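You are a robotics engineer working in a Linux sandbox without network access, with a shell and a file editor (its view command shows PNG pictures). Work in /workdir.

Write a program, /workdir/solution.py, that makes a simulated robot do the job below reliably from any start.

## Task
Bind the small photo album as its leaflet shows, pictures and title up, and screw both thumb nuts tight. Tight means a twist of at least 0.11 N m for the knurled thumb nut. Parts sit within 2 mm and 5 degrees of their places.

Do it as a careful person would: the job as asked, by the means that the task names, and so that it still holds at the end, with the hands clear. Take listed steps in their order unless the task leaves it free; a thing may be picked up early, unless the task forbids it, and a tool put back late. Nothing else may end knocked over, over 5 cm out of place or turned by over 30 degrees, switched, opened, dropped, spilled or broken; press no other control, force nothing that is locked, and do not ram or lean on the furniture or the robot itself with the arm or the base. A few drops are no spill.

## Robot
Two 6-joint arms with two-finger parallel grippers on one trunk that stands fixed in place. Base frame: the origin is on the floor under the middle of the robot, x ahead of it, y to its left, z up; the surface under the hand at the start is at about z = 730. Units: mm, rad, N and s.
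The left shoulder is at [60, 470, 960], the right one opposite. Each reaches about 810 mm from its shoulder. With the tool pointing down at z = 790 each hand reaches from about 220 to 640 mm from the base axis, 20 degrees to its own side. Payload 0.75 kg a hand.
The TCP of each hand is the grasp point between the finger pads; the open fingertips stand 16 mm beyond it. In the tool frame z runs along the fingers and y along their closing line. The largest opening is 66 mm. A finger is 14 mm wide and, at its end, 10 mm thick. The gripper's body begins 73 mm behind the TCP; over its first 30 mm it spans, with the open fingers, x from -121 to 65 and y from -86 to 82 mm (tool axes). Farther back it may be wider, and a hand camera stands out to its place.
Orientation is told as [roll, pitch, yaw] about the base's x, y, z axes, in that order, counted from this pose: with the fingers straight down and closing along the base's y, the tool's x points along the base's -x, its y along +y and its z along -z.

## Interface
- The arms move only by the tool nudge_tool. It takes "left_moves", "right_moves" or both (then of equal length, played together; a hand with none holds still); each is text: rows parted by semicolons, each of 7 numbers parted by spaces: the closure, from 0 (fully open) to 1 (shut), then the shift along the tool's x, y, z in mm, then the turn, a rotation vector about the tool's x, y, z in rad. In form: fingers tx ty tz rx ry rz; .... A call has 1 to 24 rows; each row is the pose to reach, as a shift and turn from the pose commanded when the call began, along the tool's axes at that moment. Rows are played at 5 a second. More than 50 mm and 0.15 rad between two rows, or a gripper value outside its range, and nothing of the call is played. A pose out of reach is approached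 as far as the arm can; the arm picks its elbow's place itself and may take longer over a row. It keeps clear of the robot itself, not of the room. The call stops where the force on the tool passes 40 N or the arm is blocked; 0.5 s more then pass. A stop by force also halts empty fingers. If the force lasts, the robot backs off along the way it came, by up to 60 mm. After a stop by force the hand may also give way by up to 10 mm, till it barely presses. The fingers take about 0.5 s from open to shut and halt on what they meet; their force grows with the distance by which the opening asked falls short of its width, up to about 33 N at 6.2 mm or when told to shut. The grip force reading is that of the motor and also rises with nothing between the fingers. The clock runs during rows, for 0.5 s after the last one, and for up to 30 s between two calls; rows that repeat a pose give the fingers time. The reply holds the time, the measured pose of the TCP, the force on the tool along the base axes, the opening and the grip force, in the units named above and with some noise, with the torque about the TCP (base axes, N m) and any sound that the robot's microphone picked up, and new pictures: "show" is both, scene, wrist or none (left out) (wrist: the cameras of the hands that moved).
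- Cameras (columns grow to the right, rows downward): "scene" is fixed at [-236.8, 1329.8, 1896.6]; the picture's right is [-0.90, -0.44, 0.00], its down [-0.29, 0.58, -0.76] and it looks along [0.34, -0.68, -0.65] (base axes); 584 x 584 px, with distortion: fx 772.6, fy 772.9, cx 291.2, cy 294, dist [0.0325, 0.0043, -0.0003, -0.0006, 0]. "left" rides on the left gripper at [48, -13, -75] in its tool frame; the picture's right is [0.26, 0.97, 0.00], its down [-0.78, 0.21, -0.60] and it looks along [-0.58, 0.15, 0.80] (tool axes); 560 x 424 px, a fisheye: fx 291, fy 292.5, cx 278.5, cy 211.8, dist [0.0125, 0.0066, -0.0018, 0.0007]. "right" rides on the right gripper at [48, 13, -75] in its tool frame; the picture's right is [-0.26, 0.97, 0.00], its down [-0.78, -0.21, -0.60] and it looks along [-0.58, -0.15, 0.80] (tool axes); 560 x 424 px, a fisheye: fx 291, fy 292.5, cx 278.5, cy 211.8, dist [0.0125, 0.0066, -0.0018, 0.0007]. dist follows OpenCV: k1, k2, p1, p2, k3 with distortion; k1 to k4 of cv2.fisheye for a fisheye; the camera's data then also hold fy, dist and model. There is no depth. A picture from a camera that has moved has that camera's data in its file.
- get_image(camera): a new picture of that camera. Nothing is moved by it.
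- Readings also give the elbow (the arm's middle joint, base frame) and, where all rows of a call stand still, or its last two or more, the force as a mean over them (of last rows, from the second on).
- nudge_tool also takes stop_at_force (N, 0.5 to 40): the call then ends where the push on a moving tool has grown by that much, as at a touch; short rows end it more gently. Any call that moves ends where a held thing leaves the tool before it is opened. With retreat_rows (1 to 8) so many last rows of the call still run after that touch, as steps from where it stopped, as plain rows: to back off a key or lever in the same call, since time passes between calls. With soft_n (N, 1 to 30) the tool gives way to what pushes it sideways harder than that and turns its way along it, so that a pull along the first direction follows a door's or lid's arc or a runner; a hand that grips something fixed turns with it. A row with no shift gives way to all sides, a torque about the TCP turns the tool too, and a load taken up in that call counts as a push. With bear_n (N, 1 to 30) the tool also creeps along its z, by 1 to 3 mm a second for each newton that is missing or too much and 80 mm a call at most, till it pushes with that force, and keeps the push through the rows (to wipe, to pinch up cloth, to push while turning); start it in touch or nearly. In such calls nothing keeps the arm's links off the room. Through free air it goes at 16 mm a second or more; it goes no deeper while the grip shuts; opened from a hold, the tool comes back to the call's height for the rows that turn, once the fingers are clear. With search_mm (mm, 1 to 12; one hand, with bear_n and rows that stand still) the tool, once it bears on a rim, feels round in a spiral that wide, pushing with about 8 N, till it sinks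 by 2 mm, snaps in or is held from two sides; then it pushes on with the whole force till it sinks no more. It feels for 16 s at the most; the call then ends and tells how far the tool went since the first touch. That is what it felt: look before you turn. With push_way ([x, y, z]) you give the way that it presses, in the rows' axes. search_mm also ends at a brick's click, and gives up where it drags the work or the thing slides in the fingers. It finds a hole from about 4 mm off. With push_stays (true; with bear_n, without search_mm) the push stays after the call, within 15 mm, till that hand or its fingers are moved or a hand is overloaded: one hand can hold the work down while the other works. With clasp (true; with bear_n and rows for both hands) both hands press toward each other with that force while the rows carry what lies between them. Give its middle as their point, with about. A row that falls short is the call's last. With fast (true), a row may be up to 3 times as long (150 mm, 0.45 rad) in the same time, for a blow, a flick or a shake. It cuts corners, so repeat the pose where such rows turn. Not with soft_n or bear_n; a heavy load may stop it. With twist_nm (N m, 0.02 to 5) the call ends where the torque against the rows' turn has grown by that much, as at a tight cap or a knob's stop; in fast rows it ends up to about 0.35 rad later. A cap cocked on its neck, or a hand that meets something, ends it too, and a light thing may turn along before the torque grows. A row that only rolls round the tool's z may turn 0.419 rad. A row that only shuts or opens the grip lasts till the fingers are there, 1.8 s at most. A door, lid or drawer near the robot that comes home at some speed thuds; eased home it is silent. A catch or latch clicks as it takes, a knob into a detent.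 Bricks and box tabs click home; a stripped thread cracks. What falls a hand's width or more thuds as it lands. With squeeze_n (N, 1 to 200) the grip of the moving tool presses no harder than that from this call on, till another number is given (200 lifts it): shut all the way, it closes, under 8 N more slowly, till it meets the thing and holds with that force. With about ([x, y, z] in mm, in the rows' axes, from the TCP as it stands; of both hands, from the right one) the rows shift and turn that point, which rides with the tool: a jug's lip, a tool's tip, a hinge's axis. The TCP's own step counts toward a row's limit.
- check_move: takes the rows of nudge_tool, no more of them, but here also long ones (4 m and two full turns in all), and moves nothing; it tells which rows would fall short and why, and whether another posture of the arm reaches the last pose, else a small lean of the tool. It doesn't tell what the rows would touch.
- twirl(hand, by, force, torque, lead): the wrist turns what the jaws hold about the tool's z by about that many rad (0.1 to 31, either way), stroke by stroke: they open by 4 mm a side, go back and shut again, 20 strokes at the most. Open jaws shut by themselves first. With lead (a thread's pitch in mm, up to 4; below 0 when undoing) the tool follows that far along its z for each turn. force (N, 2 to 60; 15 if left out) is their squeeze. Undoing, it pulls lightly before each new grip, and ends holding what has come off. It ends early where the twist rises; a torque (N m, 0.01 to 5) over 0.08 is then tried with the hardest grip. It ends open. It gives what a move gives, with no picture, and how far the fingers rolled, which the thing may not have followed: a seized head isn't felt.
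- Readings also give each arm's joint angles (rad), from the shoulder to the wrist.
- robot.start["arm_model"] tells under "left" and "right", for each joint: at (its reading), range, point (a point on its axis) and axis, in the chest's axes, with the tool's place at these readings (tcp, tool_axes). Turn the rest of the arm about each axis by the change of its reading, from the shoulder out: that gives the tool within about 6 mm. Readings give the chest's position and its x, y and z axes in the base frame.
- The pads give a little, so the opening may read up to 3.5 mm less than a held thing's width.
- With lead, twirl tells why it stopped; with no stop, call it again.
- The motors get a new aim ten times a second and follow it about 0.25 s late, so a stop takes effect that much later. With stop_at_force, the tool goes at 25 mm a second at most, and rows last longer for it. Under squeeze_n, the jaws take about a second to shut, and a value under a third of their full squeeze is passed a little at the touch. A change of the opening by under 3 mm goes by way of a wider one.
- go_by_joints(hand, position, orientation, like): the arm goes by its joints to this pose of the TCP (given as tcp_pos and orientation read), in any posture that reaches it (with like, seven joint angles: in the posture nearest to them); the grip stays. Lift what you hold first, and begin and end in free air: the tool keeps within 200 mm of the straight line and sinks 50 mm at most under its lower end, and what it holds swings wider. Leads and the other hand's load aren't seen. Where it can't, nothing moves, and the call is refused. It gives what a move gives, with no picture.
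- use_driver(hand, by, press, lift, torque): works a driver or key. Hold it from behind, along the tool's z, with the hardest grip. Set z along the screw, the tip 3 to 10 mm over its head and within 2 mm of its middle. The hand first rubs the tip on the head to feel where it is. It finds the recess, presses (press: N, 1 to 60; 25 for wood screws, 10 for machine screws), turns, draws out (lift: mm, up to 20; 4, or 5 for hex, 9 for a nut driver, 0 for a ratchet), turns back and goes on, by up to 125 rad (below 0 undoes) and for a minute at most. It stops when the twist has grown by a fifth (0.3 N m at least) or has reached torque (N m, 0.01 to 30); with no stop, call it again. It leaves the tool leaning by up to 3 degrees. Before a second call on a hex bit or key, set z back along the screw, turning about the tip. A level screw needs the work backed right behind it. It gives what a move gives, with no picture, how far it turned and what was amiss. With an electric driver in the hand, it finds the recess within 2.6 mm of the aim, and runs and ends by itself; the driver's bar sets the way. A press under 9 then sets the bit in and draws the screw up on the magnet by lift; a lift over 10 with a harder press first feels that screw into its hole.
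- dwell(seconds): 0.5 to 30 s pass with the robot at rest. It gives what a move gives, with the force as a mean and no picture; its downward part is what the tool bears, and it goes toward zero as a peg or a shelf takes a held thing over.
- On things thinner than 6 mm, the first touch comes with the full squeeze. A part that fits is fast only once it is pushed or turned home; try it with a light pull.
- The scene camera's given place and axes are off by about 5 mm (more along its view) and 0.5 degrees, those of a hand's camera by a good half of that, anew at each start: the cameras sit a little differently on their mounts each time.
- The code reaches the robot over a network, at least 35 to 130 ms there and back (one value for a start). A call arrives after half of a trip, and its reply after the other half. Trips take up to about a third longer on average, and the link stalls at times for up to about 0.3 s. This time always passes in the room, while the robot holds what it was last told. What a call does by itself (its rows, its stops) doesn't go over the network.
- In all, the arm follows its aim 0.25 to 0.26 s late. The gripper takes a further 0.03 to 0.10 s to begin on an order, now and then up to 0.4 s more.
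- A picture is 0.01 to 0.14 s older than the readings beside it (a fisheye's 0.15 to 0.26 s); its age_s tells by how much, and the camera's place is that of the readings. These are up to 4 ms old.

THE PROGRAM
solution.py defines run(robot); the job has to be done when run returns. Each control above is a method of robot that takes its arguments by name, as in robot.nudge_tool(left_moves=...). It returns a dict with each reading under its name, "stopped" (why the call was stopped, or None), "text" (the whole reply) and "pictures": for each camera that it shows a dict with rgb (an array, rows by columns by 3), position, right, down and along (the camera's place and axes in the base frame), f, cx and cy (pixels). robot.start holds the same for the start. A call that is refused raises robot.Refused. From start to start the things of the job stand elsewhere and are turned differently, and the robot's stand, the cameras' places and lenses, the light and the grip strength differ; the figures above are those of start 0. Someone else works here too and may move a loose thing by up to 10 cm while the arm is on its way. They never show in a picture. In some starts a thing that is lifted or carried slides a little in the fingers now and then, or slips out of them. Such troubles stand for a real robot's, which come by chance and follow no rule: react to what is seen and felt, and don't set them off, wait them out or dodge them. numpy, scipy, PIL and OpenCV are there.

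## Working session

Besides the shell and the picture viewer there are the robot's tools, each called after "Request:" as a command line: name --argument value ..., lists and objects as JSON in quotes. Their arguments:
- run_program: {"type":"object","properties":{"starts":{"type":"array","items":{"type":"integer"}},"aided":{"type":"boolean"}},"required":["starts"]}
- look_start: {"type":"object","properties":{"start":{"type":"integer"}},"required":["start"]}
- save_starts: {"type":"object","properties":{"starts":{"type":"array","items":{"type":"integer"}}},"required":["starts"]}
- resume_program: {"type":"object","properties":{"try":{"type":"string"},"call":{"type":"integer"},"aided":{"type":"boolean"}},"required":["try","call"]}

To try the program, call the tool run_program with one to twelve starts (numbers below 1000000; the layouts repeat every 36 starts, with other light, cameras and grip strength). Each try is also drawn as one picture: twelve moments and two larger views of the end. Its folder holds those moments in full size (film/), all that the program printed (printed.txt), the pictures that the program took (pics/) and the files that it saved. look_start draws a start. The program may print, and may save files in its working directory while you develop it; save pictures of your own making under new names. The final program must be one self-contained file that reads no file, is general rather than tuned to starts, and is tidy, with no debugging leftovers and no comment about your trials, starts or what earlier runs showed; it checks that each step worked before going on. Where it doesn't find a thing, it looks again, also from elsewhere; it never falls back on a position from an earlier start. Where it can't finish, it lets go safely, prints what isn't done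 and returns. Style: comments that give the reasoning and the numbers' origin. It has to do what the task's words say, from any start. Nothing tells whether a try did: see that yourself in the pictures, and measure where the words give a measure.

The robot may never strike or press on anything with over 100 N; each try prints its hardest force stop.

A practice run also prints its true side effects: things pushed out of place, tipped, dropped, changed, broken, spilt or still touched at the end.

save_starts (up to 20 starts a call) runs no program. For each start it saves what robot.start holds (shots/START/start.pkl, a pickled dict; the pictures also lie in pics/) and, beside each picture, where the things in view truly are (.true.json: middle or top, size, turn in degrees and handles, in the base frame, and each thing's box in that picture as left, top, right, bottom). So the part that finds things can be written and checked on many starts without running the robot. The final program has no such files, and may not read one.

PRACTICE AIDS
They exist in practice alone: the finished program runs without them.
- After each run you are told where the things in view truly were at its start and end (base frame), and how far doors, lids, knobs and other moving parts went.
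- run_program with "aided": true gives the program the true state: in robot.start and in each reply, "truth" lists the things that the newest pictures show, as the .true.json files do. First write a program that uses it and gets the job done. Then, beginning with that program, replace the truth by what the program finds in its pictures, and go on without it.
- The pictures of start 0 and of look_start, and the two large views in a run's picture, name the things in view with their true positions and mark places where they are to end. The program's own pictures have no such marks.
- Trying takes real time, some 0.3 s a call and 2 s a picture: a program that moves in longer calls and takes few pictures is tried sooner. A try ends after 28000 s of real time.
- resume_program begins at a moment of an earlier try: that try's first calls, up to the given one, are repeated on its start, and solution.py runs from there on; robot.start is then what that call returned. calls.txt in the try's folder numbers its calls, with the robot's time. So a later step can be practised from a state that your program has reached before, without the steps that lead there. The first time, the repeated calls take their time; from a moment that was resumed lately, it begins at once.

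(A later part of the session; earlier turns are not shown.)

```bash
cd /workdir; cat src/i_planning.py src/j_survey.py
```

```text
# ------------------------------------------------------------------------------------ planning
# A hold is a part's pose in the tool's axes. Choices are weighed by costs without a unit.

GRIP_DEPTH = 2.5            # how far the fingertips reach below a leaf where there is room
NUT_DEPTH = 5.5             # and beyond the middle of a nut's head
TILTS = np.radians(np.arange(-30, 51, 5))       # beyond these the gripper's body meets the table
REGRASP_COST = 4.0          # of laying a part down somewhere better and taking it again
STAND_FRONT, STAND_TOP = 184.0, 847.0           # the robot's own stand, with a margin
# The hand's outermost points: the ends of the fingers' rail, the camera, the bracket opposite
# to it and the fingers' backs.
HAND = np.array([(x, side * y, z) for side in (-1, 1) for x, y, z in (
    (10, 86, -73), (-10, 86, -73), (65, 15, -73), (65, 15, -100), (-110, 20, -88),
    (-125, 20, -125), (-24, 30, -38), (10, 45, -55), (-10, 45, -55))], float)


def opening_for(shape):
    """Five millimetres to spare on each side, as far as the gripper opens."""
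    return min(FULL_OPENING, shape.width + 10)


def spots_of(places, points):
    """The same points carried by each of several poses."""
    turned = np.asarray(points, float) @ places[..., :3, :3].swapaxes(-1, -2)
    return turned + places[..., None, :3, 3]


def tilt_of(tools):
    return np.arctan2(-tools[..., 2, 0], -tools[..., 2, 2])


def reach_costs(arm, tools):
    """An arm's cost for each pose; it is endless where the hand would meet the robot's stand."""
    points = spots_of(tools, HAND)
    meets = ((points[..., 0] < STAND_FRONT) & (points[..., 2] < STAND_TOP)).any(-1)
    return np.where(meets, np.inf, arm.kinematics.stretch(tools))


class Relief:
    """The heights of all that the hand must keep clear of, with 2 mm to spare all round."""

    CELL = 1.5
    CORNER, SIZE = np.array([0.0, -600.0]), np.array([600, 900])
    BODY = patch(180, 164, -73, 26, middle=(-28, 0))        # the gripper's, from its description

    def __init__(self, scene, without, floor=TABLE):
        points = scene.surface(without)
        points = points[np.argsort(points[:, 2])]
        heights = np.full(self.SIZE, floor, np.float32)
        heights[self.cells(points)] = points[:, 2]
        self.heights, self.wide, self.broad = (cv2.dilate(heights, np.ones((cells, cells)))
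                                               for cells in (3, 9, 17))

    def cells(self, points):
        index = np.clip(np.int32((points[..., :2] - self.CORNER) / self.CELL), 0, self.SIZE - 1)
        return index[..., 0], index[..., 1]

    def under(self, points):
        return self.heights[self.cells(points)]

    def lift(self, tools, shape=None, wide=False):
        """How far the tool must rise from each pose to grip or free a part there, or stay shut.

        With `wide` the fingers keep 6 mm away from things.
        """
        held, inner = (shape.width / 2, opening_for(shape) / 2) if shape else (0, 0)
        finger = [(x, y, FINGERTIP) for x in (-7, 0, 7)
                  for y in (held, inner, inner + 5, inner + 9.5)]
        finger += [(x, inner + y, FINGERTIP - rise) for rise in (12, 40)
                   for x in (-7 - 0.35 * rise, 0, 8 + 0.2 * rise) for y in (0, 9.5 + 0.5 * rise)]
        fingers = spots_of(tools, np.vstack([finger, np.multiply(finger, (1, -1, 1))]))
        body = spots_of(tools, self.BODY)
        below = (self.wide if wide else self.heights)[self.cells(fingers)]
        return np.maximum((below - fingers[..., 2]).max(1, initial=0),
                          (self.broad[self.cells(body)] - body[..., 2]).max(1) + 3)


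# Across a leaf, with the camera toward either end, at any offset from the middle and any tilt.
LEAF_GRASPS = np.array([flip @ tool_pose(offset, 0, 0, 0, tilt) @ pose((0, 0, -FINGERTIP))
                        for flip in (np.eye(4), HALF_TURN) for offset in range(-75, 76, 10)
                        for tilt in TILTS])


def rolled(place, angle, height=0.0):
    """A leaf's pose, turned about a line along it."""
    return place @ pose((0, 0, height), (angle, 0, 0)) @ pose((0, 0, -height))


def grip_frame(part):
    """A part's pose as the hand takes it. A spacer is too narrow to tell its roll."""
    if part.shape is not SPACER_STRIP:
        return part.pose
    return rolled(part.pose, -np.arctan2(*part.pose[2, 1:3]), SPACER / 2)


def leaf_grasps(part, relief):
    """Poses of the tool at a leaf or spacer, what each lacks of the full depth, and its cost."""
    shape, place = part.shape, grip_frame(part)
    # The hand leans sideways as the leaf does, or 3 degrees less so that its lower finger gets
    # deeper. Gripped more askew, a leaf turns onto its edge in the jaws.
    eases = (0, -0.05 * np.sign(place[2, 1])) if abs(place[2, 1]) > 0.05 else (0,)
    frames = np.repeat([rolled(place, ease) for ease in eases], len(LEAF_GRASPS), axis=0)
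    tools = frames @ np.tile(LEAF_GRASPS, (len(eases), 1, 1))
    corners = [(x, side * shape.width / 2, FINGERTIP) for side in (-1, 1) for x in (-7, 7)]
    higher_tip = spots_of(inverse(place) @ tools, corners)[..., 2].reshape(-1, 2, 2).min(2).max(1)
    tools[:, :3, 3] -= frames[:, :3, 2] * (higher_tip + GRIP_DEPTH)[:, None]
    lift = relief.lift(tools, shape)
    tools[:, :3, 3] += frames[:, :3, 2] * lift[:, None]
    # Under 1.5 mm of bite a grasp grows doubtful; on a page the photos' edge may still catch.
    lacking = np.maximum(0, lift - GRIP_DEPTH - (shape.thickness - 1.5))
    return tools, lift, (0.15 * lift + (0.4 if shape.is_page else 2.0) * lacking ** 1.5
                         + 0.12 * np.minimum(relief.lift(tools, shape, wide=True), 5))


def nut_grasps(part, relief):
    """Poses of the tool at a nut's head. The jaws close across the axis of one that leans."""
    axis, asides = part.pose[:3, 2], np.array([-3.5, 0, 3.5])
    yaws = np.arange(24) * np.pi / 12
    if lean_of(part.pose) > 0.3:
        yaws = np.arctan2(axis[1], axis[0]) + np.array([0, np.pi])
    tools = np.array([tool_pose(*carry(part.pose, (0, 0, NUT_HEAD)), yaw, tilt)
                      @ pose((aside, 0, NUT_DEPTH - FINGERTIP))
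                      for yaw in yaws for tilt in TILTS for aside in asides])
    lift = relief.lift(tools, NUT)
    tools[:, 2, 3] += lift
    # Laid down at the utmost tilt, the nut should stand nearly upright.
    tilts = tilt_of(inverse(part.pose) @ tools)
    return tools, lift, ((lift / 2.5) ** 2 + abs(np.resize(asides, len(tools))) / 3
                         + abs(tilts - np.clip(tilts, TILTS[0], TILTS[-1])) / 0.05)


def seating_costs(arm, shape, grasps, seats, relief, leeway=1.0):
    """What it costs to bring a part to each seat (rows) with each grasp (in the part's axes).

    Also returns how far above its seat it must be let go, which is little for a leaf: one that
    falls down the posts tends to wedge. A spacer is let go over the photos beside it.
    """
    tools = (np.array(seats)[:, None] @ grasps).reshape(-1, 4, 4)
    lift = relief.lift(tools, shape)
    tilt = tilt_of(tools)
    limit = {SPACER_STRIP: 3.0, NUT: -3.5}.get(shape, 0.0) + 4 * leeway
    possible = ((lift < limit) & (abs(tools[:, 2, 1]) < 0.09 * leeway)
                & (abs(tilt - 0.1) < 0.45 + 0.1 * leeway))
    costs = np.where(possible, reach_costs(arm, tools) + (tilt / 0.38) ** 2, np.inf)
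    return costs.reshape(len(seats), -1), lift.reshape(len(seats), -1)


def offset_of(grasps):
    """How far from a leaf's middle the fingertips are, toward the camera's end."""
    return spots_of(grasps, [(0, 0, FINGERTIP)])[..., 0, 0] * -np.sign(grasps[..., 1, 1])


def offset_costs(shape, grasps):
    """Best is an offset of 20 mm: then the camera sees both holes of a held leaf."""
    leeway = {SPACER_STRIP: 30, NUT: np.inf}.get(shape, 45)
    return ((offset_of(grasps) - 20) / leeway) ** 2


def failure_costs(tools, failures):
    """Poses near one at which the hand has failed are shunned."""
    apart = [np.linalg.norm((tools - failure)[:, :3, 1:] * (60, 20, 1), axis=(1, 2))
             for failure in failures]
    return sum(3 * np.exp(-(distance / 20) ** 2) for distance in apart)


def reaches_from_above(arm, tool):
    return arm.reaches(tool, backed(tool, 100))


class Grasp:
    """The cheapest way to take a part: straight to its seat or, failing that, to lay it down.

    A hand that is `poised` over the part stays there unless another grasp is clearly better.
    """

    def __init__(self, scene, arms, part, seats, failures, poised=None):
        self.part, self.wedge, self.cost = part, scene.wedge_in(part), np.inf
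        self.wanted = bool(seats) and not part.may_be_rolled and not self.wedge
        shape, relief = part.shape, Relief(scene, part)
        tools, lifts, costs = (nut_grasps if shape is NUT else leaf_grasps)(part, relief)
        costs = costs + failure_costs(tools, failures)
        grasps = inverse(grip_frame(part)) @ tools
        awkward = offset_costs(shape, grasps) + (tilt_of(tools) / 0.9) ** 2
        if shape.is_blank:      # it is to tip over, so it is taken by its end and from beyond it
            awkward = np.minimum(((offset_of(grasps) - 65) / 15) ** 2
                                 + ((tilt_of(tools) - 0.8) / 0.2) ** 2, 2 * REGRASP_COST + awkward)
        if self.wedge:          # the page is to be turned upright, square to the hand
            helping = Draw(inverse(part.pose) @ self.wedge.pose).helping
            near = np.linalg.norm((grasps - helping)[:, :2, 3], axis=1) < HANDS_APART + 5
            awkward += (tilt_of(tools) / 0.25) ** 2 + 8 * near
        options = []
        for arm in arms:
            taking = costs + reach_costs(arm, tools)
            if poised:
                apart = np.linalg.norm((tools - poised.tool)[:, :3] * (40, 40, 40, 1), axis=(1, 2))
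                taking += np.where(arm is poised.arm, np.minimum(apart / 40, 0.8), 0.8)
            ways = [(None, REGRASP_COST * bool(seats) + awkward / 2)]
            if self.wanted:
                ways += zip(seats, seating_costs(arm, shape, grasps, seats, relief)[0] + awkward)
            options += [(taking[i] + cost[i], arm, seat, i) for seat, cost in ways
                        for i in np.flatnonzero(taking + cost < 60)]
        reaches = functools.cache(lambda arm, i: reaches_from_above(arm, tools[i]))
        for total, arm, seat, i in sorted(options, key=lambda option: option[0])[:600]:
            if reaches(arm, i) and (seat is None or reaches_from_above(arm, seat @ grasps[i])):
                self.cost, self.arm, self.tool, self.lift = total, arm, tools[i], lifts[i]
                self.direct = seat is not None  # dbg
                break

    def stations(self, scene):
        """Where the hand looks at the part from, on its way down."""
        height = max(40, Relief(scene, None).lift(self.tool[None], FRONT_COVER)[0] + 15)
        return backed(self.tool, height + 55), backed(self.tool, height)


class Pull:
    """The cheapest way to draw a leaf from where the hand can't straddle it.

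    That is close to the robot's stand or far out. The shut fingers reach in at a slant, hook
    behind the leaf and go by `way`, toward the middle of the table.
    """

    def __init__(self, scene, arms, part, failures):
        # Heights are off by a millimetre or two, but the table is never above what lies on it.
        place, half = grip_frame(part), part.shape.width / 2
        self.part, self.cost, relief = part, np.inf, Relief(scene, part, min(TABLE, place[2, 3]))
        across, lengths = unit(np.cross(place[:3, 0], (0, 0, 1))), np.arange(0, 91, 5.0)
        # A page is pulled more unwillingly than a spacer, since it may plough under others.
        effort = (2 if part.shape is SPACER_STRIP else 3) * REGRASP_COST
        # Hooked at its middle, a leaf slides as it lies and needs room all along. Hooked near an
        # end, it turns, and its other end swings back toward the table's edge: a second choice.
        hooks = [(0, 0, np.linspace(-85, 85, 35))]
        hooks += itertools.product((-75, -60, -45, 45, 60, 75), (-0.4, 0, 0.4), [None])
        # A roll about the fingers gets the last joint away from the end of its range.
        for (offset, swerve, edge), roll, side, tilt in itertools.product(
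                hooks, (0, -0.3, 0.3), (-1, 1), (0.55, 0.7)):
            back = carry(place, (offset, side * half, 0))
            front = carry(place, [(x, -side * half, 0) for x in ([offset] if offset else edge)])
            way = turn((0, 0, swerve)) @ across * side
            hook = back - across * side * (6 + 10 * abs(swerve)) - (0, 0, GRIP_DEPTH)
            tool = (tool_pose(*hook, np.arctan2(way[1], way[0]), tilt) @ pose(rotation=(0, 0, roll))
                    @ pose((-7, 0, -FINGERTIP)))
            lifts = relief.lift(np.array([pose(way * length) @ tool for length in lengths]))
            ahead = relief.under(front + (lengths + 3)[:, None, None] * way)
            count = np.cumprod((lifts < GRIP_DEPTH + 2 + 5 * abs(roll))
                               & (ahead < front[:, 2] + 4).all(1)).sum()
            if count < 5 or not scene.ground.table[scene.ground.cells(hook)]:
                continue
            tool, way = raised(tool, lifts[:count].max()), way * lengths[count - 1]
            for arm in arms:
                middle = (380, scene.jig[1, 3] + 0.3 * arm.kinematics.shoulder[1])
                before, after = (np.linalg.norm(spot[:2] - middle) for spot in (back, back + way))
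                cost = (effort + after / 200 + (after - before) / 25
                        + abs(swerve) + tilt + 2 * abs(roll) + 2 * bool(offset)
                        + (reach_costs(arm, tool[None]) + failure_costs(tool[None], failures))[0])
                if (after < before - 10 and cost < self.cost
                        and arm.reaches(tool, pose(way) @ tool, tool @ pose((0, 0, -150)))):
                    self.cost, self.arm, self.tool, self.way = cost, arm, tool, way

    def stations(self, scene):
        """The fingers go in along their own length, which passes under the edge of the stand."""
        return self.tool @ pose((0, 0, -150)), self.tool @ pose((0, 0, -95))


def plan_seating(scene, arm, part, hold, seats=None):
    """The seat for a held part and the height over it at which to let go; None if none suits."""
    seats, grasp = seats or scene.seats(part.shape), inverse(hold)
    costs, lifts = seating_costs(arm, part.shape, grasp[None], seats, Relief(scene, part), 1.8)
    return next(((seats[i], lifts[i, 0]) for i in np.argsort(costs[:, 0])
                 if costs[i, 0] < np.inf and reaches_from_above(arm, seats[i] @ grasp)), None)


def resting_places(scene, shape, relief):
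    """Level poses in which a part can lie, on free table or across a rest, and their costs."""
    ground = scene.ground
    free = (ground.free > 0.5) & (relief.under(ground.SPOTS) == TABLE)
    room = cv2.distanceTransform(cv2.medianBlur(np.uint8(free), 3), cv2.DIST_L2, 3) * ground.CELL
    spots = ground.SPOTS[::4, ::4][room[::4, ::4] > shape.width / 2 + 12] + (0, 0, TABLE)
    places = np.tile([flat_pose(0, 0, 0, yaw) for yaw in np.arange(24) * np.pi / 12],
                     (len(spots), 1, 1))
    places[:, :3, 3] = np.repeat(spots, 24, axis=0)
    outline = patch(shape.length, shape.width, step=12)
    spare = room[ground.cells(spots_of(places, outline))].min(1, initial=99)
    places, costs = places[spare > 7], 18 / np.minimum(spare[spare > 7], 30)
    # Rails give the fingers room to reach below a leaf. Laid over one rail only, it tips by some
    # degrees until its other end is on the table.
    across = [(rest @ flat_pose(x, y, RAIL_HEIGHT, np.radians(side * 90 + skew)), abs(y) / 70)
              for rest, length in scene.rests for side in (-1, 1) for skew in (-30, -15, 0, 15, 30)
              for y in (-100, -80, -12, 0, 12, 80, 100) for x in np.arange(-length, length, 8)
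              if abs(x) + 60 * abs(np.tan(np.radians(skew))) + shape.width / 4 + 15 < length / 2]
    if across and shape is not NUT:
        across, tipping = map(np.array, zip(*across))
        around = spots_of(across, patch(shape.length + 10, shape.width + 10, step=8))
        clear = (np.isin(relief.under(around) - TABLE, (0, REST_BOARD, RAIL_HEIGHT)).all(1)
                 & (ground.table[ground.cells(around)].mean(1) > 0.9))
        places, costs = np.vstack([places, across[clear]]), np.r_[costs, tipping[clear]]
    return places, costs + np.linalg.norm(places[:, :2, 3] - scene.jig[:2, 3], axis=1) / 300


def plan_parking(scene, arms, arm, part, grasp):
    """Where to lay a held part down so that it can be taken to its seat from there.

    `grasp` is the tool's pose in the part's axes. Returns the part's pose as it is let go.
    """
    shape, relief = part.shape, Relief(scene, part)
    places, costs = resting_places(scene, shape, relief)
    costs += reach_costs(arm, places @ grasp)
    order = np.argsort(costs)[:min(4000, np.isfinite(costs).sum())]
    places, costs = places[order], costs[order]
    # The next grasps that would do, reckoned with the fingertips as low as the part's underside.
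    nexts = np.array([flip @ tool_pose(offset * (shape is not NUT), 0, 7 * abs(np.sin(tilt)), 0, tilt)
                      @ pose((0, 0, -FINGERTIP)) for flip in (np.eye(4), HALF_TURN)
                      for offset in (20, 40) for tilt in TILTS[2:-2:2]])
    onward = np.full(len(places), 2 * REGRASP_COST)
    for other in arms:
        seating = seating_costs(other, shape, nexts, scene.seats(shape), relief)[0].min(0)
        onward = np.minimum(onward, (reach_costs(other, places[:, None] @ nexts) + seating
                                     + offset_costs(shape, nexts)).min(1, initial=np.inf))
    lifts = relief.lift(places @ grasp, shape)
    for i in np.argsort(costs + onward + lifts / 8)[:400]:
        place = raised(places[i], lifts[i])
        if reaches_from_above(arm, place @ grasp):
            return place
    return None


def plan_turning(scene, arm, part, grasp):
    """Where a held leaf can stand on its far end, 20 degrees past upright, and tip over.

    It falls between the open fingers and, if it is held by its end and from beyond it, past the
    hand. Returns the tool's pose and the spot where the leaf will lie, or None.
    """
    if offset_of(grasp) < 40 or tilt_of(grasp) < 0.45:
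        return None
    places, costs = resting_places(scene, part.shape, Relief(scene, part))
    costs[places[:, 2, 3] > TABLE] = np.inf
    end = (LENGTH / 2, 0, 0)
    tools = (places @ pose(end, (0, -np.radians(110), 0)) @ pose(end)
             @ (HALF_TURN if grasp[1, 1] > 0 else np.eye(4)) @ grasp)
    costs = 3 * costs + reach_costs(arm, tools)     # room counts most, since the leaf may skid
    for i in np.argsort(costs)[:min(1000, np.isfinite(costs).sum())]:
        # With the forearm rolled by over 2 rad, the hand would swing wide on its way there.
        if arm.reaches(tools[i], raised(tools[i], 120)) and abs(arm.joints_for(tools[i])[3]) < 2:
            return tools[i], places[i, :3, 3]
    return None


def choose(scene, arms, failures, poised=None):
    """The next move: the part whose turn it is or else what lies on it or over its seat."""
    shape, options = scene.next_shape, []
    in_the_way = [part for part in scene.parts if scene.is_over_seat(part)]
    for part in scene.of(shape) or scene.of(BLANKS.get(shape)):
        first, moves = (in_the_way + [part])[0], 0
        while moves < 3 and (upper := scene.burden_of(first)):
            first, moves = upper, moves + 1
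        due = first.shape is shape and all(other is first for other in in_the_way)
        plan = Grasp(scene, arms, first, scene.seats(shape) * due, failures, poised)
        if plan.cost > 2 * REGRASP_COST and first.shape is not NUT:
            plan = min(plan, Pull(scene, arms, first, failures), key=lambda plan: plan.cost)
        # A part with few edges found may be half hidden, or not there at all.
        doubtful = part.support < 60 and shape is not NUT
        options.append((plan.cost + 10 * moves + 2 * doubtful, plan))
    cost, plan = min(options, key=lambda option: option[0], default=(np.inf, None))
    return plan if cost < np.inf else None
# ------------------------------------------------------------------------------ looking around

# Stations of the tool as x and y from the jig, height, yaw and tilt; y and yaw are mirrored for
# the right arm. The camera looks back past the fingers, away from the side that its yaw tells.
OVERVIEW = [(-75, 330, 980, np.pi, -0.25), (65, 330, 980, np.pi, -0.2), (185, 300, 960, np.pi, 0),
            (65, 480, 980, np.pi / 2, -0.1), (65, 330, 980, np.pi / 2, 0),
            (65, 170, 960, np.pi / 2, 0)]
AT_THE_JIG = [(0, 20, 880, np.pi / 2, 0), (0, 40, 860, np.pi / 2, 0.3),
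              (30, 10, 880, -np.pi / 2, -0.2), (50, 40, 900, np.pi, 0)]
AHEAD = np.array([335.0, 0.0])      # the middle of the space that both arms reach


class Hands:
    """Both arms. They take turns, because one that is close by bends the other's way."""

    def __init__(self, robot):
        self.arms = [Arm(robot, side) for side in ("left", "right")]
        self.arm, self.priors = self.arms[1], {}
        for arm in self.arms:
            arm.take_aim()

    def use(self, arm):
        if arm is not self.arm:
            self.arm.park()
            self.arm = arm

    def look_from(self, x, y, z, yaw, tilt):
        """A picture from this station or the nearest within reach, in a list; else none."""
        arm = self.arm
        home = np.array([360, 0.6 * arm.kinematics.shoulder[1]])
        for share, swerve in itertools.product(np.arange(0, 0.9, 0.08), (0, 0.3, -0.3)):
            place = tool_pose(*((x, y) + share * (home - (x, y))), z, yaw + swerve, tilt)
            if arm.reaches(place):
                arm.travel(place)
                return [arm.look()]
        return []

    def tour(self, arm, stations, origin):
        """Pictures from some stations. The table ends sooner on the right than on the left."""
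        self.use(arm)
        arm.grip(FULL_OPENING)
        side, scale = (1, 1.0) if arm.side == "left" else (-1, 0.55)
        return [view for x, y, z, yaw, tilt in stations for view in
                self.look_from(origin[0] + x, origin[1] + side * scale * y, z, side * yaw, tilt)]

    def gauge_camera(self, views):
        """Learns a camera's place on the tool and its colour cast from its first pictures."""
        arm = self.arm
        arm.kinematics.errors[10:], information = calibrate_mount(views)
        prior = np.diag(ERROR_SIGMA ** -2.0)
        prior[10:, 10:] = np.linalg.inv(np.linalg.inv(information)
                                        + spread(0.3, 0.3, 0.3, 0.001, 0.001, 0.001))
        self.priors[arm.kinematics] = (arm.kinematics.errors.copy(), prior)
        for view in views:
            view.refresh()
        arm.cast = colour_cast(views)
        for view in views:
            view.balance(arm.cast)

    def survey(self):
        """Looks over the table with both hands, learns the arms' errors and finds the parts."""
        views, origin = [], AHEAD
        for arm in self.arms:
            own = self.tour(arm, OVERVIEW, origin)
            self.gauge_camera(own)
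            views += own
            origin = self.find_jig(views, origin)[:2, 3]
            views += self.tour(arm, AT_THE_JIG, origin)
        scene = Scene(self.find_jig(views, origin))
        scene.update(views)
        return scene

    def find_jig(self, views, origin):
        """Calibrates the arms with these pictures, and with more if they don't show the jig."""
        for shift in ((0, -120), (60, 100), (-40, -200), None):
            sightings = landmarks(views)
            if sum(sighting.key is BACK_COVER for sighting in sightings) >= 2:
                places = calibrate(self.priors, sightings)
                say('calibrated', len(sightings), 'misfit', np.percentile([s.misfit for s in sightings], [50, 80, 95]), show(places[BACK_COVER]))  # dbg
                for view in views:
                    view.refresh()
                return places[BACK_COVER]
            if shift:
                views += self.tour(self.arm, OVERVIEW[-2:] + AT_THE_JIG[-1:], origin + shift)
        raise Setback("the jig with the back cover isn't to be seen")

    def look_at(self, scene, spot):
        """Looks at a spot from three sides, with the arm that is nearer to it."""
        self.use(min(self.arms, key=lambda arm: np.linalg.norm(arm.kinematics.shoulder - spot)
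                     - 60 * (arm is self.arm)))
        self.arm.grip(FULL_OPENING)
        toward = self.arm.kinematics.shoulder - spot
        yaws = np.arctan2(toward[1], toward[0]) + np.array([-0.9, 0, 0.9])
        scene.update([view for yaw in yaws for view in self.look_from(
            spot[0] + 60 * np.cos(yaw), spot[1] + 60 * np.sin(yaw), 910, yaw, 0)])

    def search(self, scene, attempt):
        """Looks over the whole table again, each time from other places and other sides."""
        shift = 45 * ring(5)[2 * attempt % 5, :2]
        stations = [(x, y, z - 40, yaw + 0.5 * (-1) ** attempt, tilt) for x, y, z, yaw, tilt in OVERVIEW]
        stations += [(0, 330, 920, 0, 0), (0, 130, 920, 0.3, 0), (170, 90, 920, 2.4, 0.2)]
        for arm in sorted(self.arms, key=lambda arm: arm is not self.arm):
            scene.update(self.tour(arm, stations, scene.jig[:2, 3] + shift))
```

```bash
cd /workdir; cat src/g_arm.py; cat exp/w6.py
```

```text
# ------------------------------------------------------------------------------------ the arms

TRAVEL_HEIGHT = 875.0       # of the TCP: what it holds clears the robot's stand and the posts
# While a joint turns backward or forward, its aim leads it by about this much (rad), against its
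# friction and the arm's weight; the shoulder's lead also grows with its load. These are first
# values, and each arm learns its own as it moves.
LEADS = np.array([[-2.5, -16, -12.5, -2, -3, -2], [2.5, 4, 2, 2, 3, 3]]) / 1000
LEADS_PER_LOAD = np.array([[0, -12, 0, 0, 0, 0], [0, -3, 0, 0, 0, 0]]) / 1000
LEAST_STEPS = np.array([1, 2, 3, 1, 1, 1]) / 1000       # a joint sticks or overshoots below these
STIFFNESS = np.array([155, 230, 330, 68, 160, 15]) * 1000.0     # N mm for each rad of lead, measured


class Setback(Exception):
    """A step didn't work out as planned; the job looks afresh and tries again."""


class Stopped(Setback):
    """The robot ended a move by itself; where it then aims is no longer known."""


def tool_pose(x, y, z, yaw, tilt=0.0):
    """Fingers down, the camera toward the yaw; a tilt lowers the camera's side."""
    return flat_pose(x, y, z, yaw + np.pi) @ pose(rotation=FINGERS_DOWN @ turn((0, -tilt, 0)))


def backed(tool, distance):
    """The tool drawn back upward, but in the plane between its fingers if it leans sideways."""
    return pose(unit((0, 0, 1) - tool[2, 1] * tool[:3, 1]) * distance) @ tool


def command(moves, **options):
    """Plays, in one call, a row for each of the joints' aims that `moves` gives for an arm."""
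    rows = {arm.side + "_moves": ";".join(
        " ".join(f"{number:.5f}" for number in (arm.closure, *step)) for step in arm.steps_to(aims))
        for arm, aims in moves.items()}
    reply = next(iter(moves)).robot.nudge_tool(**rows, **options)
    stop = reply["stopped"] or "out of reach" in reply["text"] and "out of reach"
    for arm, aims in moves.items():
        arm.read(reply)
        arm.aim = arm.neutral if stop else aims[-1]
    if stop:
        raise Stopped(f"the arm was {stop}")
    return reply


class Arm:
    """Moves one hand to true poses, allowing for the arm's errors, its sag and its friction."""

    def __init__(self, robot, side):
        self.robot, self.side = robot, side
        self.kinematics = Kinematics(robot.start, side)
        self.read(robot.start)
        self.aim, self.learnt, self.lessons = self.joints, LEADS.copy(), np.zeros((2, 6))
        self.closure, self.cast = 0.0, None

    def read(self, reply):
        # The tool's pose is read more finely than the joints are, so they are taken from it.
        rotation = Rotation.from_euler("xyz", reply[self.side + "_orientation"]).as_matrix()
        reading = pose(reply[self.side + "_tcp_pos"], rotation @ FINGERS_DOWN)
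        joints = np.array(reply[self.side + "_joint angles"])[JOINTS]
        finer = self.kinematics.joints_for_reading(reading, joints)
        self.joints = joints if finer is None else finer
        self.opening, self.squeeze = (reply[f"{self.side}_gripper_{name}"] for name in ("width", "force"))
        self.last = reply

    @property
    def tool(self):
        return self.kinematics.true_pose(self.joints)

    def leads(self, joints):
        return self.learnt + LEADS_PER_LOAD * self.kinematics.loads(joints)[0]

    @property
    def neutral(self):
        """The aims at which the joints press on nothing and their friction alone holds them."""
        return self.joints + self.leads(self.joints).mean(0)

    def reaches(self, *places):
        return all(self.kinematics.joints_for(place) is not None for place in places)

    def joints_for(self, place):
        joints = self.kinematics.joints_for(place)
        if joints is None:
            raise Setback(f"the {self.side} hand can't reach {place[:3, 3].round()}")
        return joints

    def joints_along(self, places):
        """The readings that take the tool through poses, each of them near the one before."""
        path, last = [], self.joints
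        for place in places:
            last = self.kinematics.joints_for_reading(place, last)
            if last is None:
                raise Setback(f"the {self.side} hand can't reach {place[:3, 3].round()}")
            path.append(last - self.kinematics.slack(last, self.kinematics.errors))
        return path

    def aims_against(self, place, point, force):
        """Aims that build up a force at a point, with the tool at a pose nearby.

        The joints are springs, so their aims must lead by what they bear.
        """
        joints, = self.joints_along([place])
        tool, jacobian = self.kinematics.jacobian(joints)
        torques = np.r_[force, np.cross(point - tool[:3, 3], force)] @ jacobian
        goal = joints + self.leads(joints).mean(0) + torques / STIFFNESS
        return [self.aim + (goal - self.aim) * share for share in self.eased(8)]

    def steps_to(self, aims):
        """Rows count from the last command."""
        start = self.kinematics.read_pose(self.aim)
        return [step_between(start, self.kinematics.read_pose(aim)) for aim in aims]

    def play(self, aims, **options):
        """Commands the joints' aims. A call takes 24 rows, and their turns are under a half turn."""
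        while len(aims):
            count = np.cumprod([np.linalg.norm(step[3:]) < 3 for step in self.steps_to(aims[:24])]).sum()
            reply, aims = command({self: aims[:count]}, **options), aims[count:]
        return reply

    def take_aim(self):
        """Commands the arm to stay where it stands, so that its last command is known again."""
        self.aim = self.neutral
        reading = self.kinematics.read_pose(self.aim)
        orientation = Rotation.from_matrix(reading[:3, :3] @ FINGERS_DOWN).as_euler("xyz")
        self.read(self.robot.go_by_joints(
            hand=self.side, position=reading[:3, 3].tolist(), orientation=orientation.tolist(),
            like=np.insert(self.joints, 2, 0).tolist()))

    def follow(self, path, free=True):
        """Takes the joints along a path. Their aims first take up the friction, then lead them.

        `free` tells that the hand will touch nothing, so that the move shows the leads.
        """
        before, wanted = self.joints, path[-1] - self.joints
        way, lead = ((wanted > 0).astype(int), range(6)), self.aim - before
        usual = self.leads(path[-1])[way]
        # A joint that is still stuck under the usual lead needs more for a small step.
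        stuck = free & ((lead - usual) * wanted > 0) & (abs(wanted) < 0.008)
        needed = np.where(abs(wanted) < LEAST_STEPS, self.aim - path[-1],
                          np.where(stuck, lead, usual))
        self.play([joints + lead + (needed - lead) * min(1.0, (row + 1) / 2)
                   for row, joints in enumerate([before, *path])])
        # Joints stick and slip, so one move tells little: the leads are a running mean.
        moved = free & ((self.joints - before) * np.sign(wanted) > 0.008)
        self.lessons[way] += moved
        self.learnt[way] += (moved * np.clip(self.aim - self.joints - usual, -0.008, 0.008)
                             / np.minimum(self.lessons[way] + 2, 12))

    def relax(self):
        self.play([self.neutral] * 2)

    def trim(self, place, points, tolerance):
        """Brings points that ride with the tool over the spots where a pose would put them.

        The big joints stick and slip by more than a millimetre, so the wrist alone takes out a
        small miss. Returns how far the worst point still is off.
        """
        for left in range(6, -1, -1):
            tool, jacobian = self.kinematics.jacobian(self.joints)
            misses = (carry(place, points) - carry(self.tool, points))[:, :2]
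            worst = np.linalg.norm(misses, axis=1).max()
            if worst < tolerance or not left:
                say('      trim', 6 - left, 'worst %.2f' % worst)  # dbg
                return worst
            if worst > 4:
                self.glide(place, 3)
                continue
            slopes = np.vstack([(jacobian[:3, 3:].T + np.cross(jacobian[3:, 3:].T, lever)).T[:2]
                                for lever in np.asarray(points) @ tool[:3, :3].T])
            step = np.linalg.solve(slopes.T @ slopes + 400 * np.eye(3), slopes.T @ misses.ravel())
            self.follow([self.joints + np.r_[0, 0, 0, step] * share for share in self.eased(3)])

    @staticmethod
    def eased(rows):
        """Shares of a way that set off and arrive gently, at most 1.6 / rows apart."""
        rows = max(3, int(np.ceil(rows)))
        return (1 - np.cos(np.arange(1, rows + 1) * np.pi / rows)) / 2

    def glide(self, place, pace=20.0, free=True):
        """Goes straight to a pose nearby, at about `pace` mm a row.

        It goes slower where the joints turn by over 4 mrad a millimetre, or the arm would swing.
        """
        start = self.tool
        step = step_between(start, place)

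        def path(shares):
            return self.joints_along(stepped(start, step * share) for share in shares)

        turns = abs(path((0.5, 1))[1] - self.joints)
        length = max(np.linalg.norm(step[:3]), turns[:3].max() / 0.004)
        rows = max(length / pace, np.linalg.norm(step[3:]) / 0.07)
        self.follow(path(self.eased(rows)), free)

    def sink(self, depth, pace):
        """Goes down from where the hand stands, so that a trim is kept, until it may touch."""
        self.glide(backed(self.tool, -depth), pace, free=False)

    def press(self, depth):
        """Lowers the shoulder alone, which drags nothing sideways; returns how far the hand sank.

        A hand that is held up presses with about a newton for each millimetre that it is short.
        """
        height, lever = self.tool[2, 3], self.kinematics.jacobian(self.joints)[1][2, 1]
        step = np.eye(6)[1] * -depth / lever
        self.follow([self.joints + step * share for share in self.eased(3)], free=False)
        return height - self.tool[2, 3]

    def touch_down(self, steps):
        """Presses down in steps of 5 mm until the hand is held up; returns whether it was."""
        return any(self.press(5) < 1.0 for _ in range(steps))

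    def roll(self, angle, pace=0.4, **options):
        """Turns the last joint alone, to an angle that counts anticlockwise from its middle."""
        goal = np.r_[self.aim[:5], angle * self.kinematics.unscrews]
        rows = int(abs(goal[5] - self.aim[5]) / pace) + 1
        return self.play([*np.linspace(self.aim, goal, rows + 1)[1:], goal], **options)

    def swing(self, goal):
        """Turns all joints evenly, which keeps a hand that points down at about its height."""
        way = [self.kinematics.read_pose(joints) for joints in np.linspace(self.joints, goal, 9)]
        steps = np.array([step_between(*pair) for pair in itertools.pairwise(way)])
        rows = 8 * np.linalg.norm(steps.reshape(-1, 2, 3) / [[27], [0.082]], axis=2).max()
        self.follow([self.joints + (goal - self.joints) * share for share in self.eased(rows)])

    def rise(self):
        """Goes up, and forward too if the fingers have reached under the edge of the stand."""
        x, _, z = self.tool[:3, 3]
        if z < TRAVEL_HEIGHT - 10:
            self.glide(pose((max(0.0, 230 - x), 0, TRAVEL_HEIGHT - z)) @ self.tool)

    def travel(self, place):
        """Goes to a pose by way of the travelling height."""
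        ways = [raised(place, max(0.0, TRAVEL_HEIGHT - less - place[2, 3])) for less in (0, 20, 40)]
        above = next((way for way in ways if self.reaches(way)), ways[0])
        goal = self.joints_for(above)
        self.rise()
        self.swing(goal)
        if above[2, 3] > place[2, 3]:
            self.glide(place)

    def park(self):
        """Draws the hand back to its own side, clear of the work and of the other arm."""
        side = np.sign(self.kinematics.shoulder[1])
        self.travel(tool_pose(330, side * 500, 980, np.pi))

    def grip(self, opening, **options):
        self.closure = np.clip(1 - opening / FULL_OPENING, 0, 1)
        self.play([self.aim] * 3, **options)

    def look(self):
        """A picture, taken after the arm has had time to come to rest."""
        picture = self.play([self.aim] * 2, show="wrist")["pictures"][self.side]
        view = View(self.kinematics, picture, self.joints, self.opening)
        if self.cast is not None:
            view.balance(self.cast)
        record(self, 'look', view)  # dbg
        return view
import sys; sys.path.insert(0,'/workdir/exp')
from mock import *
lib.peek=lambda p:None
Mock.dwell=lambda s,seconds:s.reply()
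old=Mock.reply
def reply(s):
    r=old(s); r.update(left_gripper_force=33,right_gripper_force=33,left_wrist_force=np.zeros(3),right_wrist_force=np.zeros(3)); return r
Mock.reply=reply; Mock.last_time=0
lib.say=lambda *a: print(*a) if 'trim' not in a[0] and 'taken' not in a[0] else None
for k in lib.KNOWN:
  for hs,f in ((0,0),(1,1),(1,0)):
    R=Run('029_start33'); M=Mock(R); c,x,y,yaw=lib.KNOWN[k]
    j=Job.__new__(Job); j.arms=R.arms; j.scene=R.scene; j.waiting=None; j.low_edge=1
    for a in j.arms: a.park()
    j.arm=a=j.arms[hs]; M.held={a.side:57,j.arms[1-hs].side:14}
    pg=Part(PAGES[c],flat_pose(400,100-200*hs,746,1.+hs+np.pi*f)); w=flat_pose(x,y,0.5,np.radians(yaw)); sp=Part(SPACER_STRIP,pg.pose@w)
    h=Draw(w).holding@pose(rotation=(0,0,np.pi*f)); j.part=pg; j.hold=inverse(raised(h,8)); j.measure_hold=lambda:None
    a.travel(raised(pg.pose@h,50)); a.grip(0); j.get_clear=lambda:None
    print(k,hs,f,end=' ')
    try: j.unwedge(sp,w); print(M.n)
    except Setback as e: print('FAIL',e)
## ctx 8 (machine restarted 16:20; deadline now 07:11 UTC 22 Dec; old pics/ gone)
Wrote: screw (2 torque stops, 0.125), Pull stations along axis, shortfall -> Stopped, rider check, work/leave. src_023 = copy of sources before that.
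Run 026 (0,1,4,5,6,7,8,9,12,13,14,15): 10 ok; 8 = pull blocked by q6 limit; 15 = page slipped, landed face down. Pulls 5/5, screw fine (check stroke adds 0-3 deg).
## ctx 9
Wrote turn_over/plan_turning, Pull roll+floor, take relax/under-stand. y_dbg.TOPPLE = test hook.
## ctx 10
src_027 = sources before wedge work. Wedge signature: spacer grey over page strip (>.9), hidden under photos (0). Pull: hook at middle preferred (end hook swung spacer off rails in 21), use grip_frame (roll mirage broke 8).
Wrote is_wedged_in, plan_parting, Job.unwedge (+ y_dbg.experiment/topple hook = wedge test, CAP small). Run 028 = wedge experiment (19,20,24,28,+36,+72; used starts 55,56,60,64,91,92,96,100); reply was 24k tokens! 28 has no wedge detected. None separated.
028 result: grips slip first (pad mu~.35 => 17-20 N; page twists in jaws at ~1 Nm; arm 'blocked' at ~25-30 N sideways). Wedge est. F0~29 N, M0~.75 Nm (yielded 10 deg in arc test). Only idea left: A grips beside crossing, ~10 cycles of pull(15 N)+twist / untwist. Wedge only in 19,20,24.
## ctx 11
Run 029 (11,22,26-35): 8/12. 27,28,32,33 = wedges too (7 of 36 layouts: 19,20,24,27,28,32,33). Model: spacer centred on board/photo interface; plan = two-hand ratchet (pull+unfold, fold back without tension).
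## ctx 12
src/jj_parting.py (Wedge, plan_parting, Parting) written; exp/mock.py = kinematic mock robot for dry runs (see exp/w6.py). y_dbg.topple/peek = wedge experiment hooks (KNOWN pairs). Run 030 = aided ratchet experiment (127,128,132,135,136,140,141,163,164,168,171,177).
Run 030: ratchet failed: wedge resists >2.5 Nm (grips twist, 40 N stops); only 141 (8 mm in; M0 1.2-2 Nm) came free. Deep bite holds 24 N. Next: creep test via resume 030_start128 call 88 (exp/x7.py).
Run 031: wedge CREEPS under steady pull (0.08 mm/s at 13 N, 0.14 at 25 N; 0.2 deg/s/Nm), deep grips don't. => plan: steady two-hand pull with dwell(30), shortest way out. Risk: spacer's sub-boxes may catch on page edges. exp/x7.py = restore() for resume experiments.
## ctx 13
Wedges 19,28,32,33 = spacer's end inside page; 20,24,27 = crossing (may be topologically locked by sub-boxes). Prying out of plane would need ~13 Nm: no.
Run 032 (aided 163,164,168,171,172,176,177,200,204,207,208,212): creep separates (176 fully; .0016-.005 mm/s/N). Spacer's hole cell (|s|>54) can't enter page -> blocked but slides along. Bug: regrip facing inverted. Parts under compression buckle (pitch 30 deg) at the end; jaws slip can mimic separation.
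```

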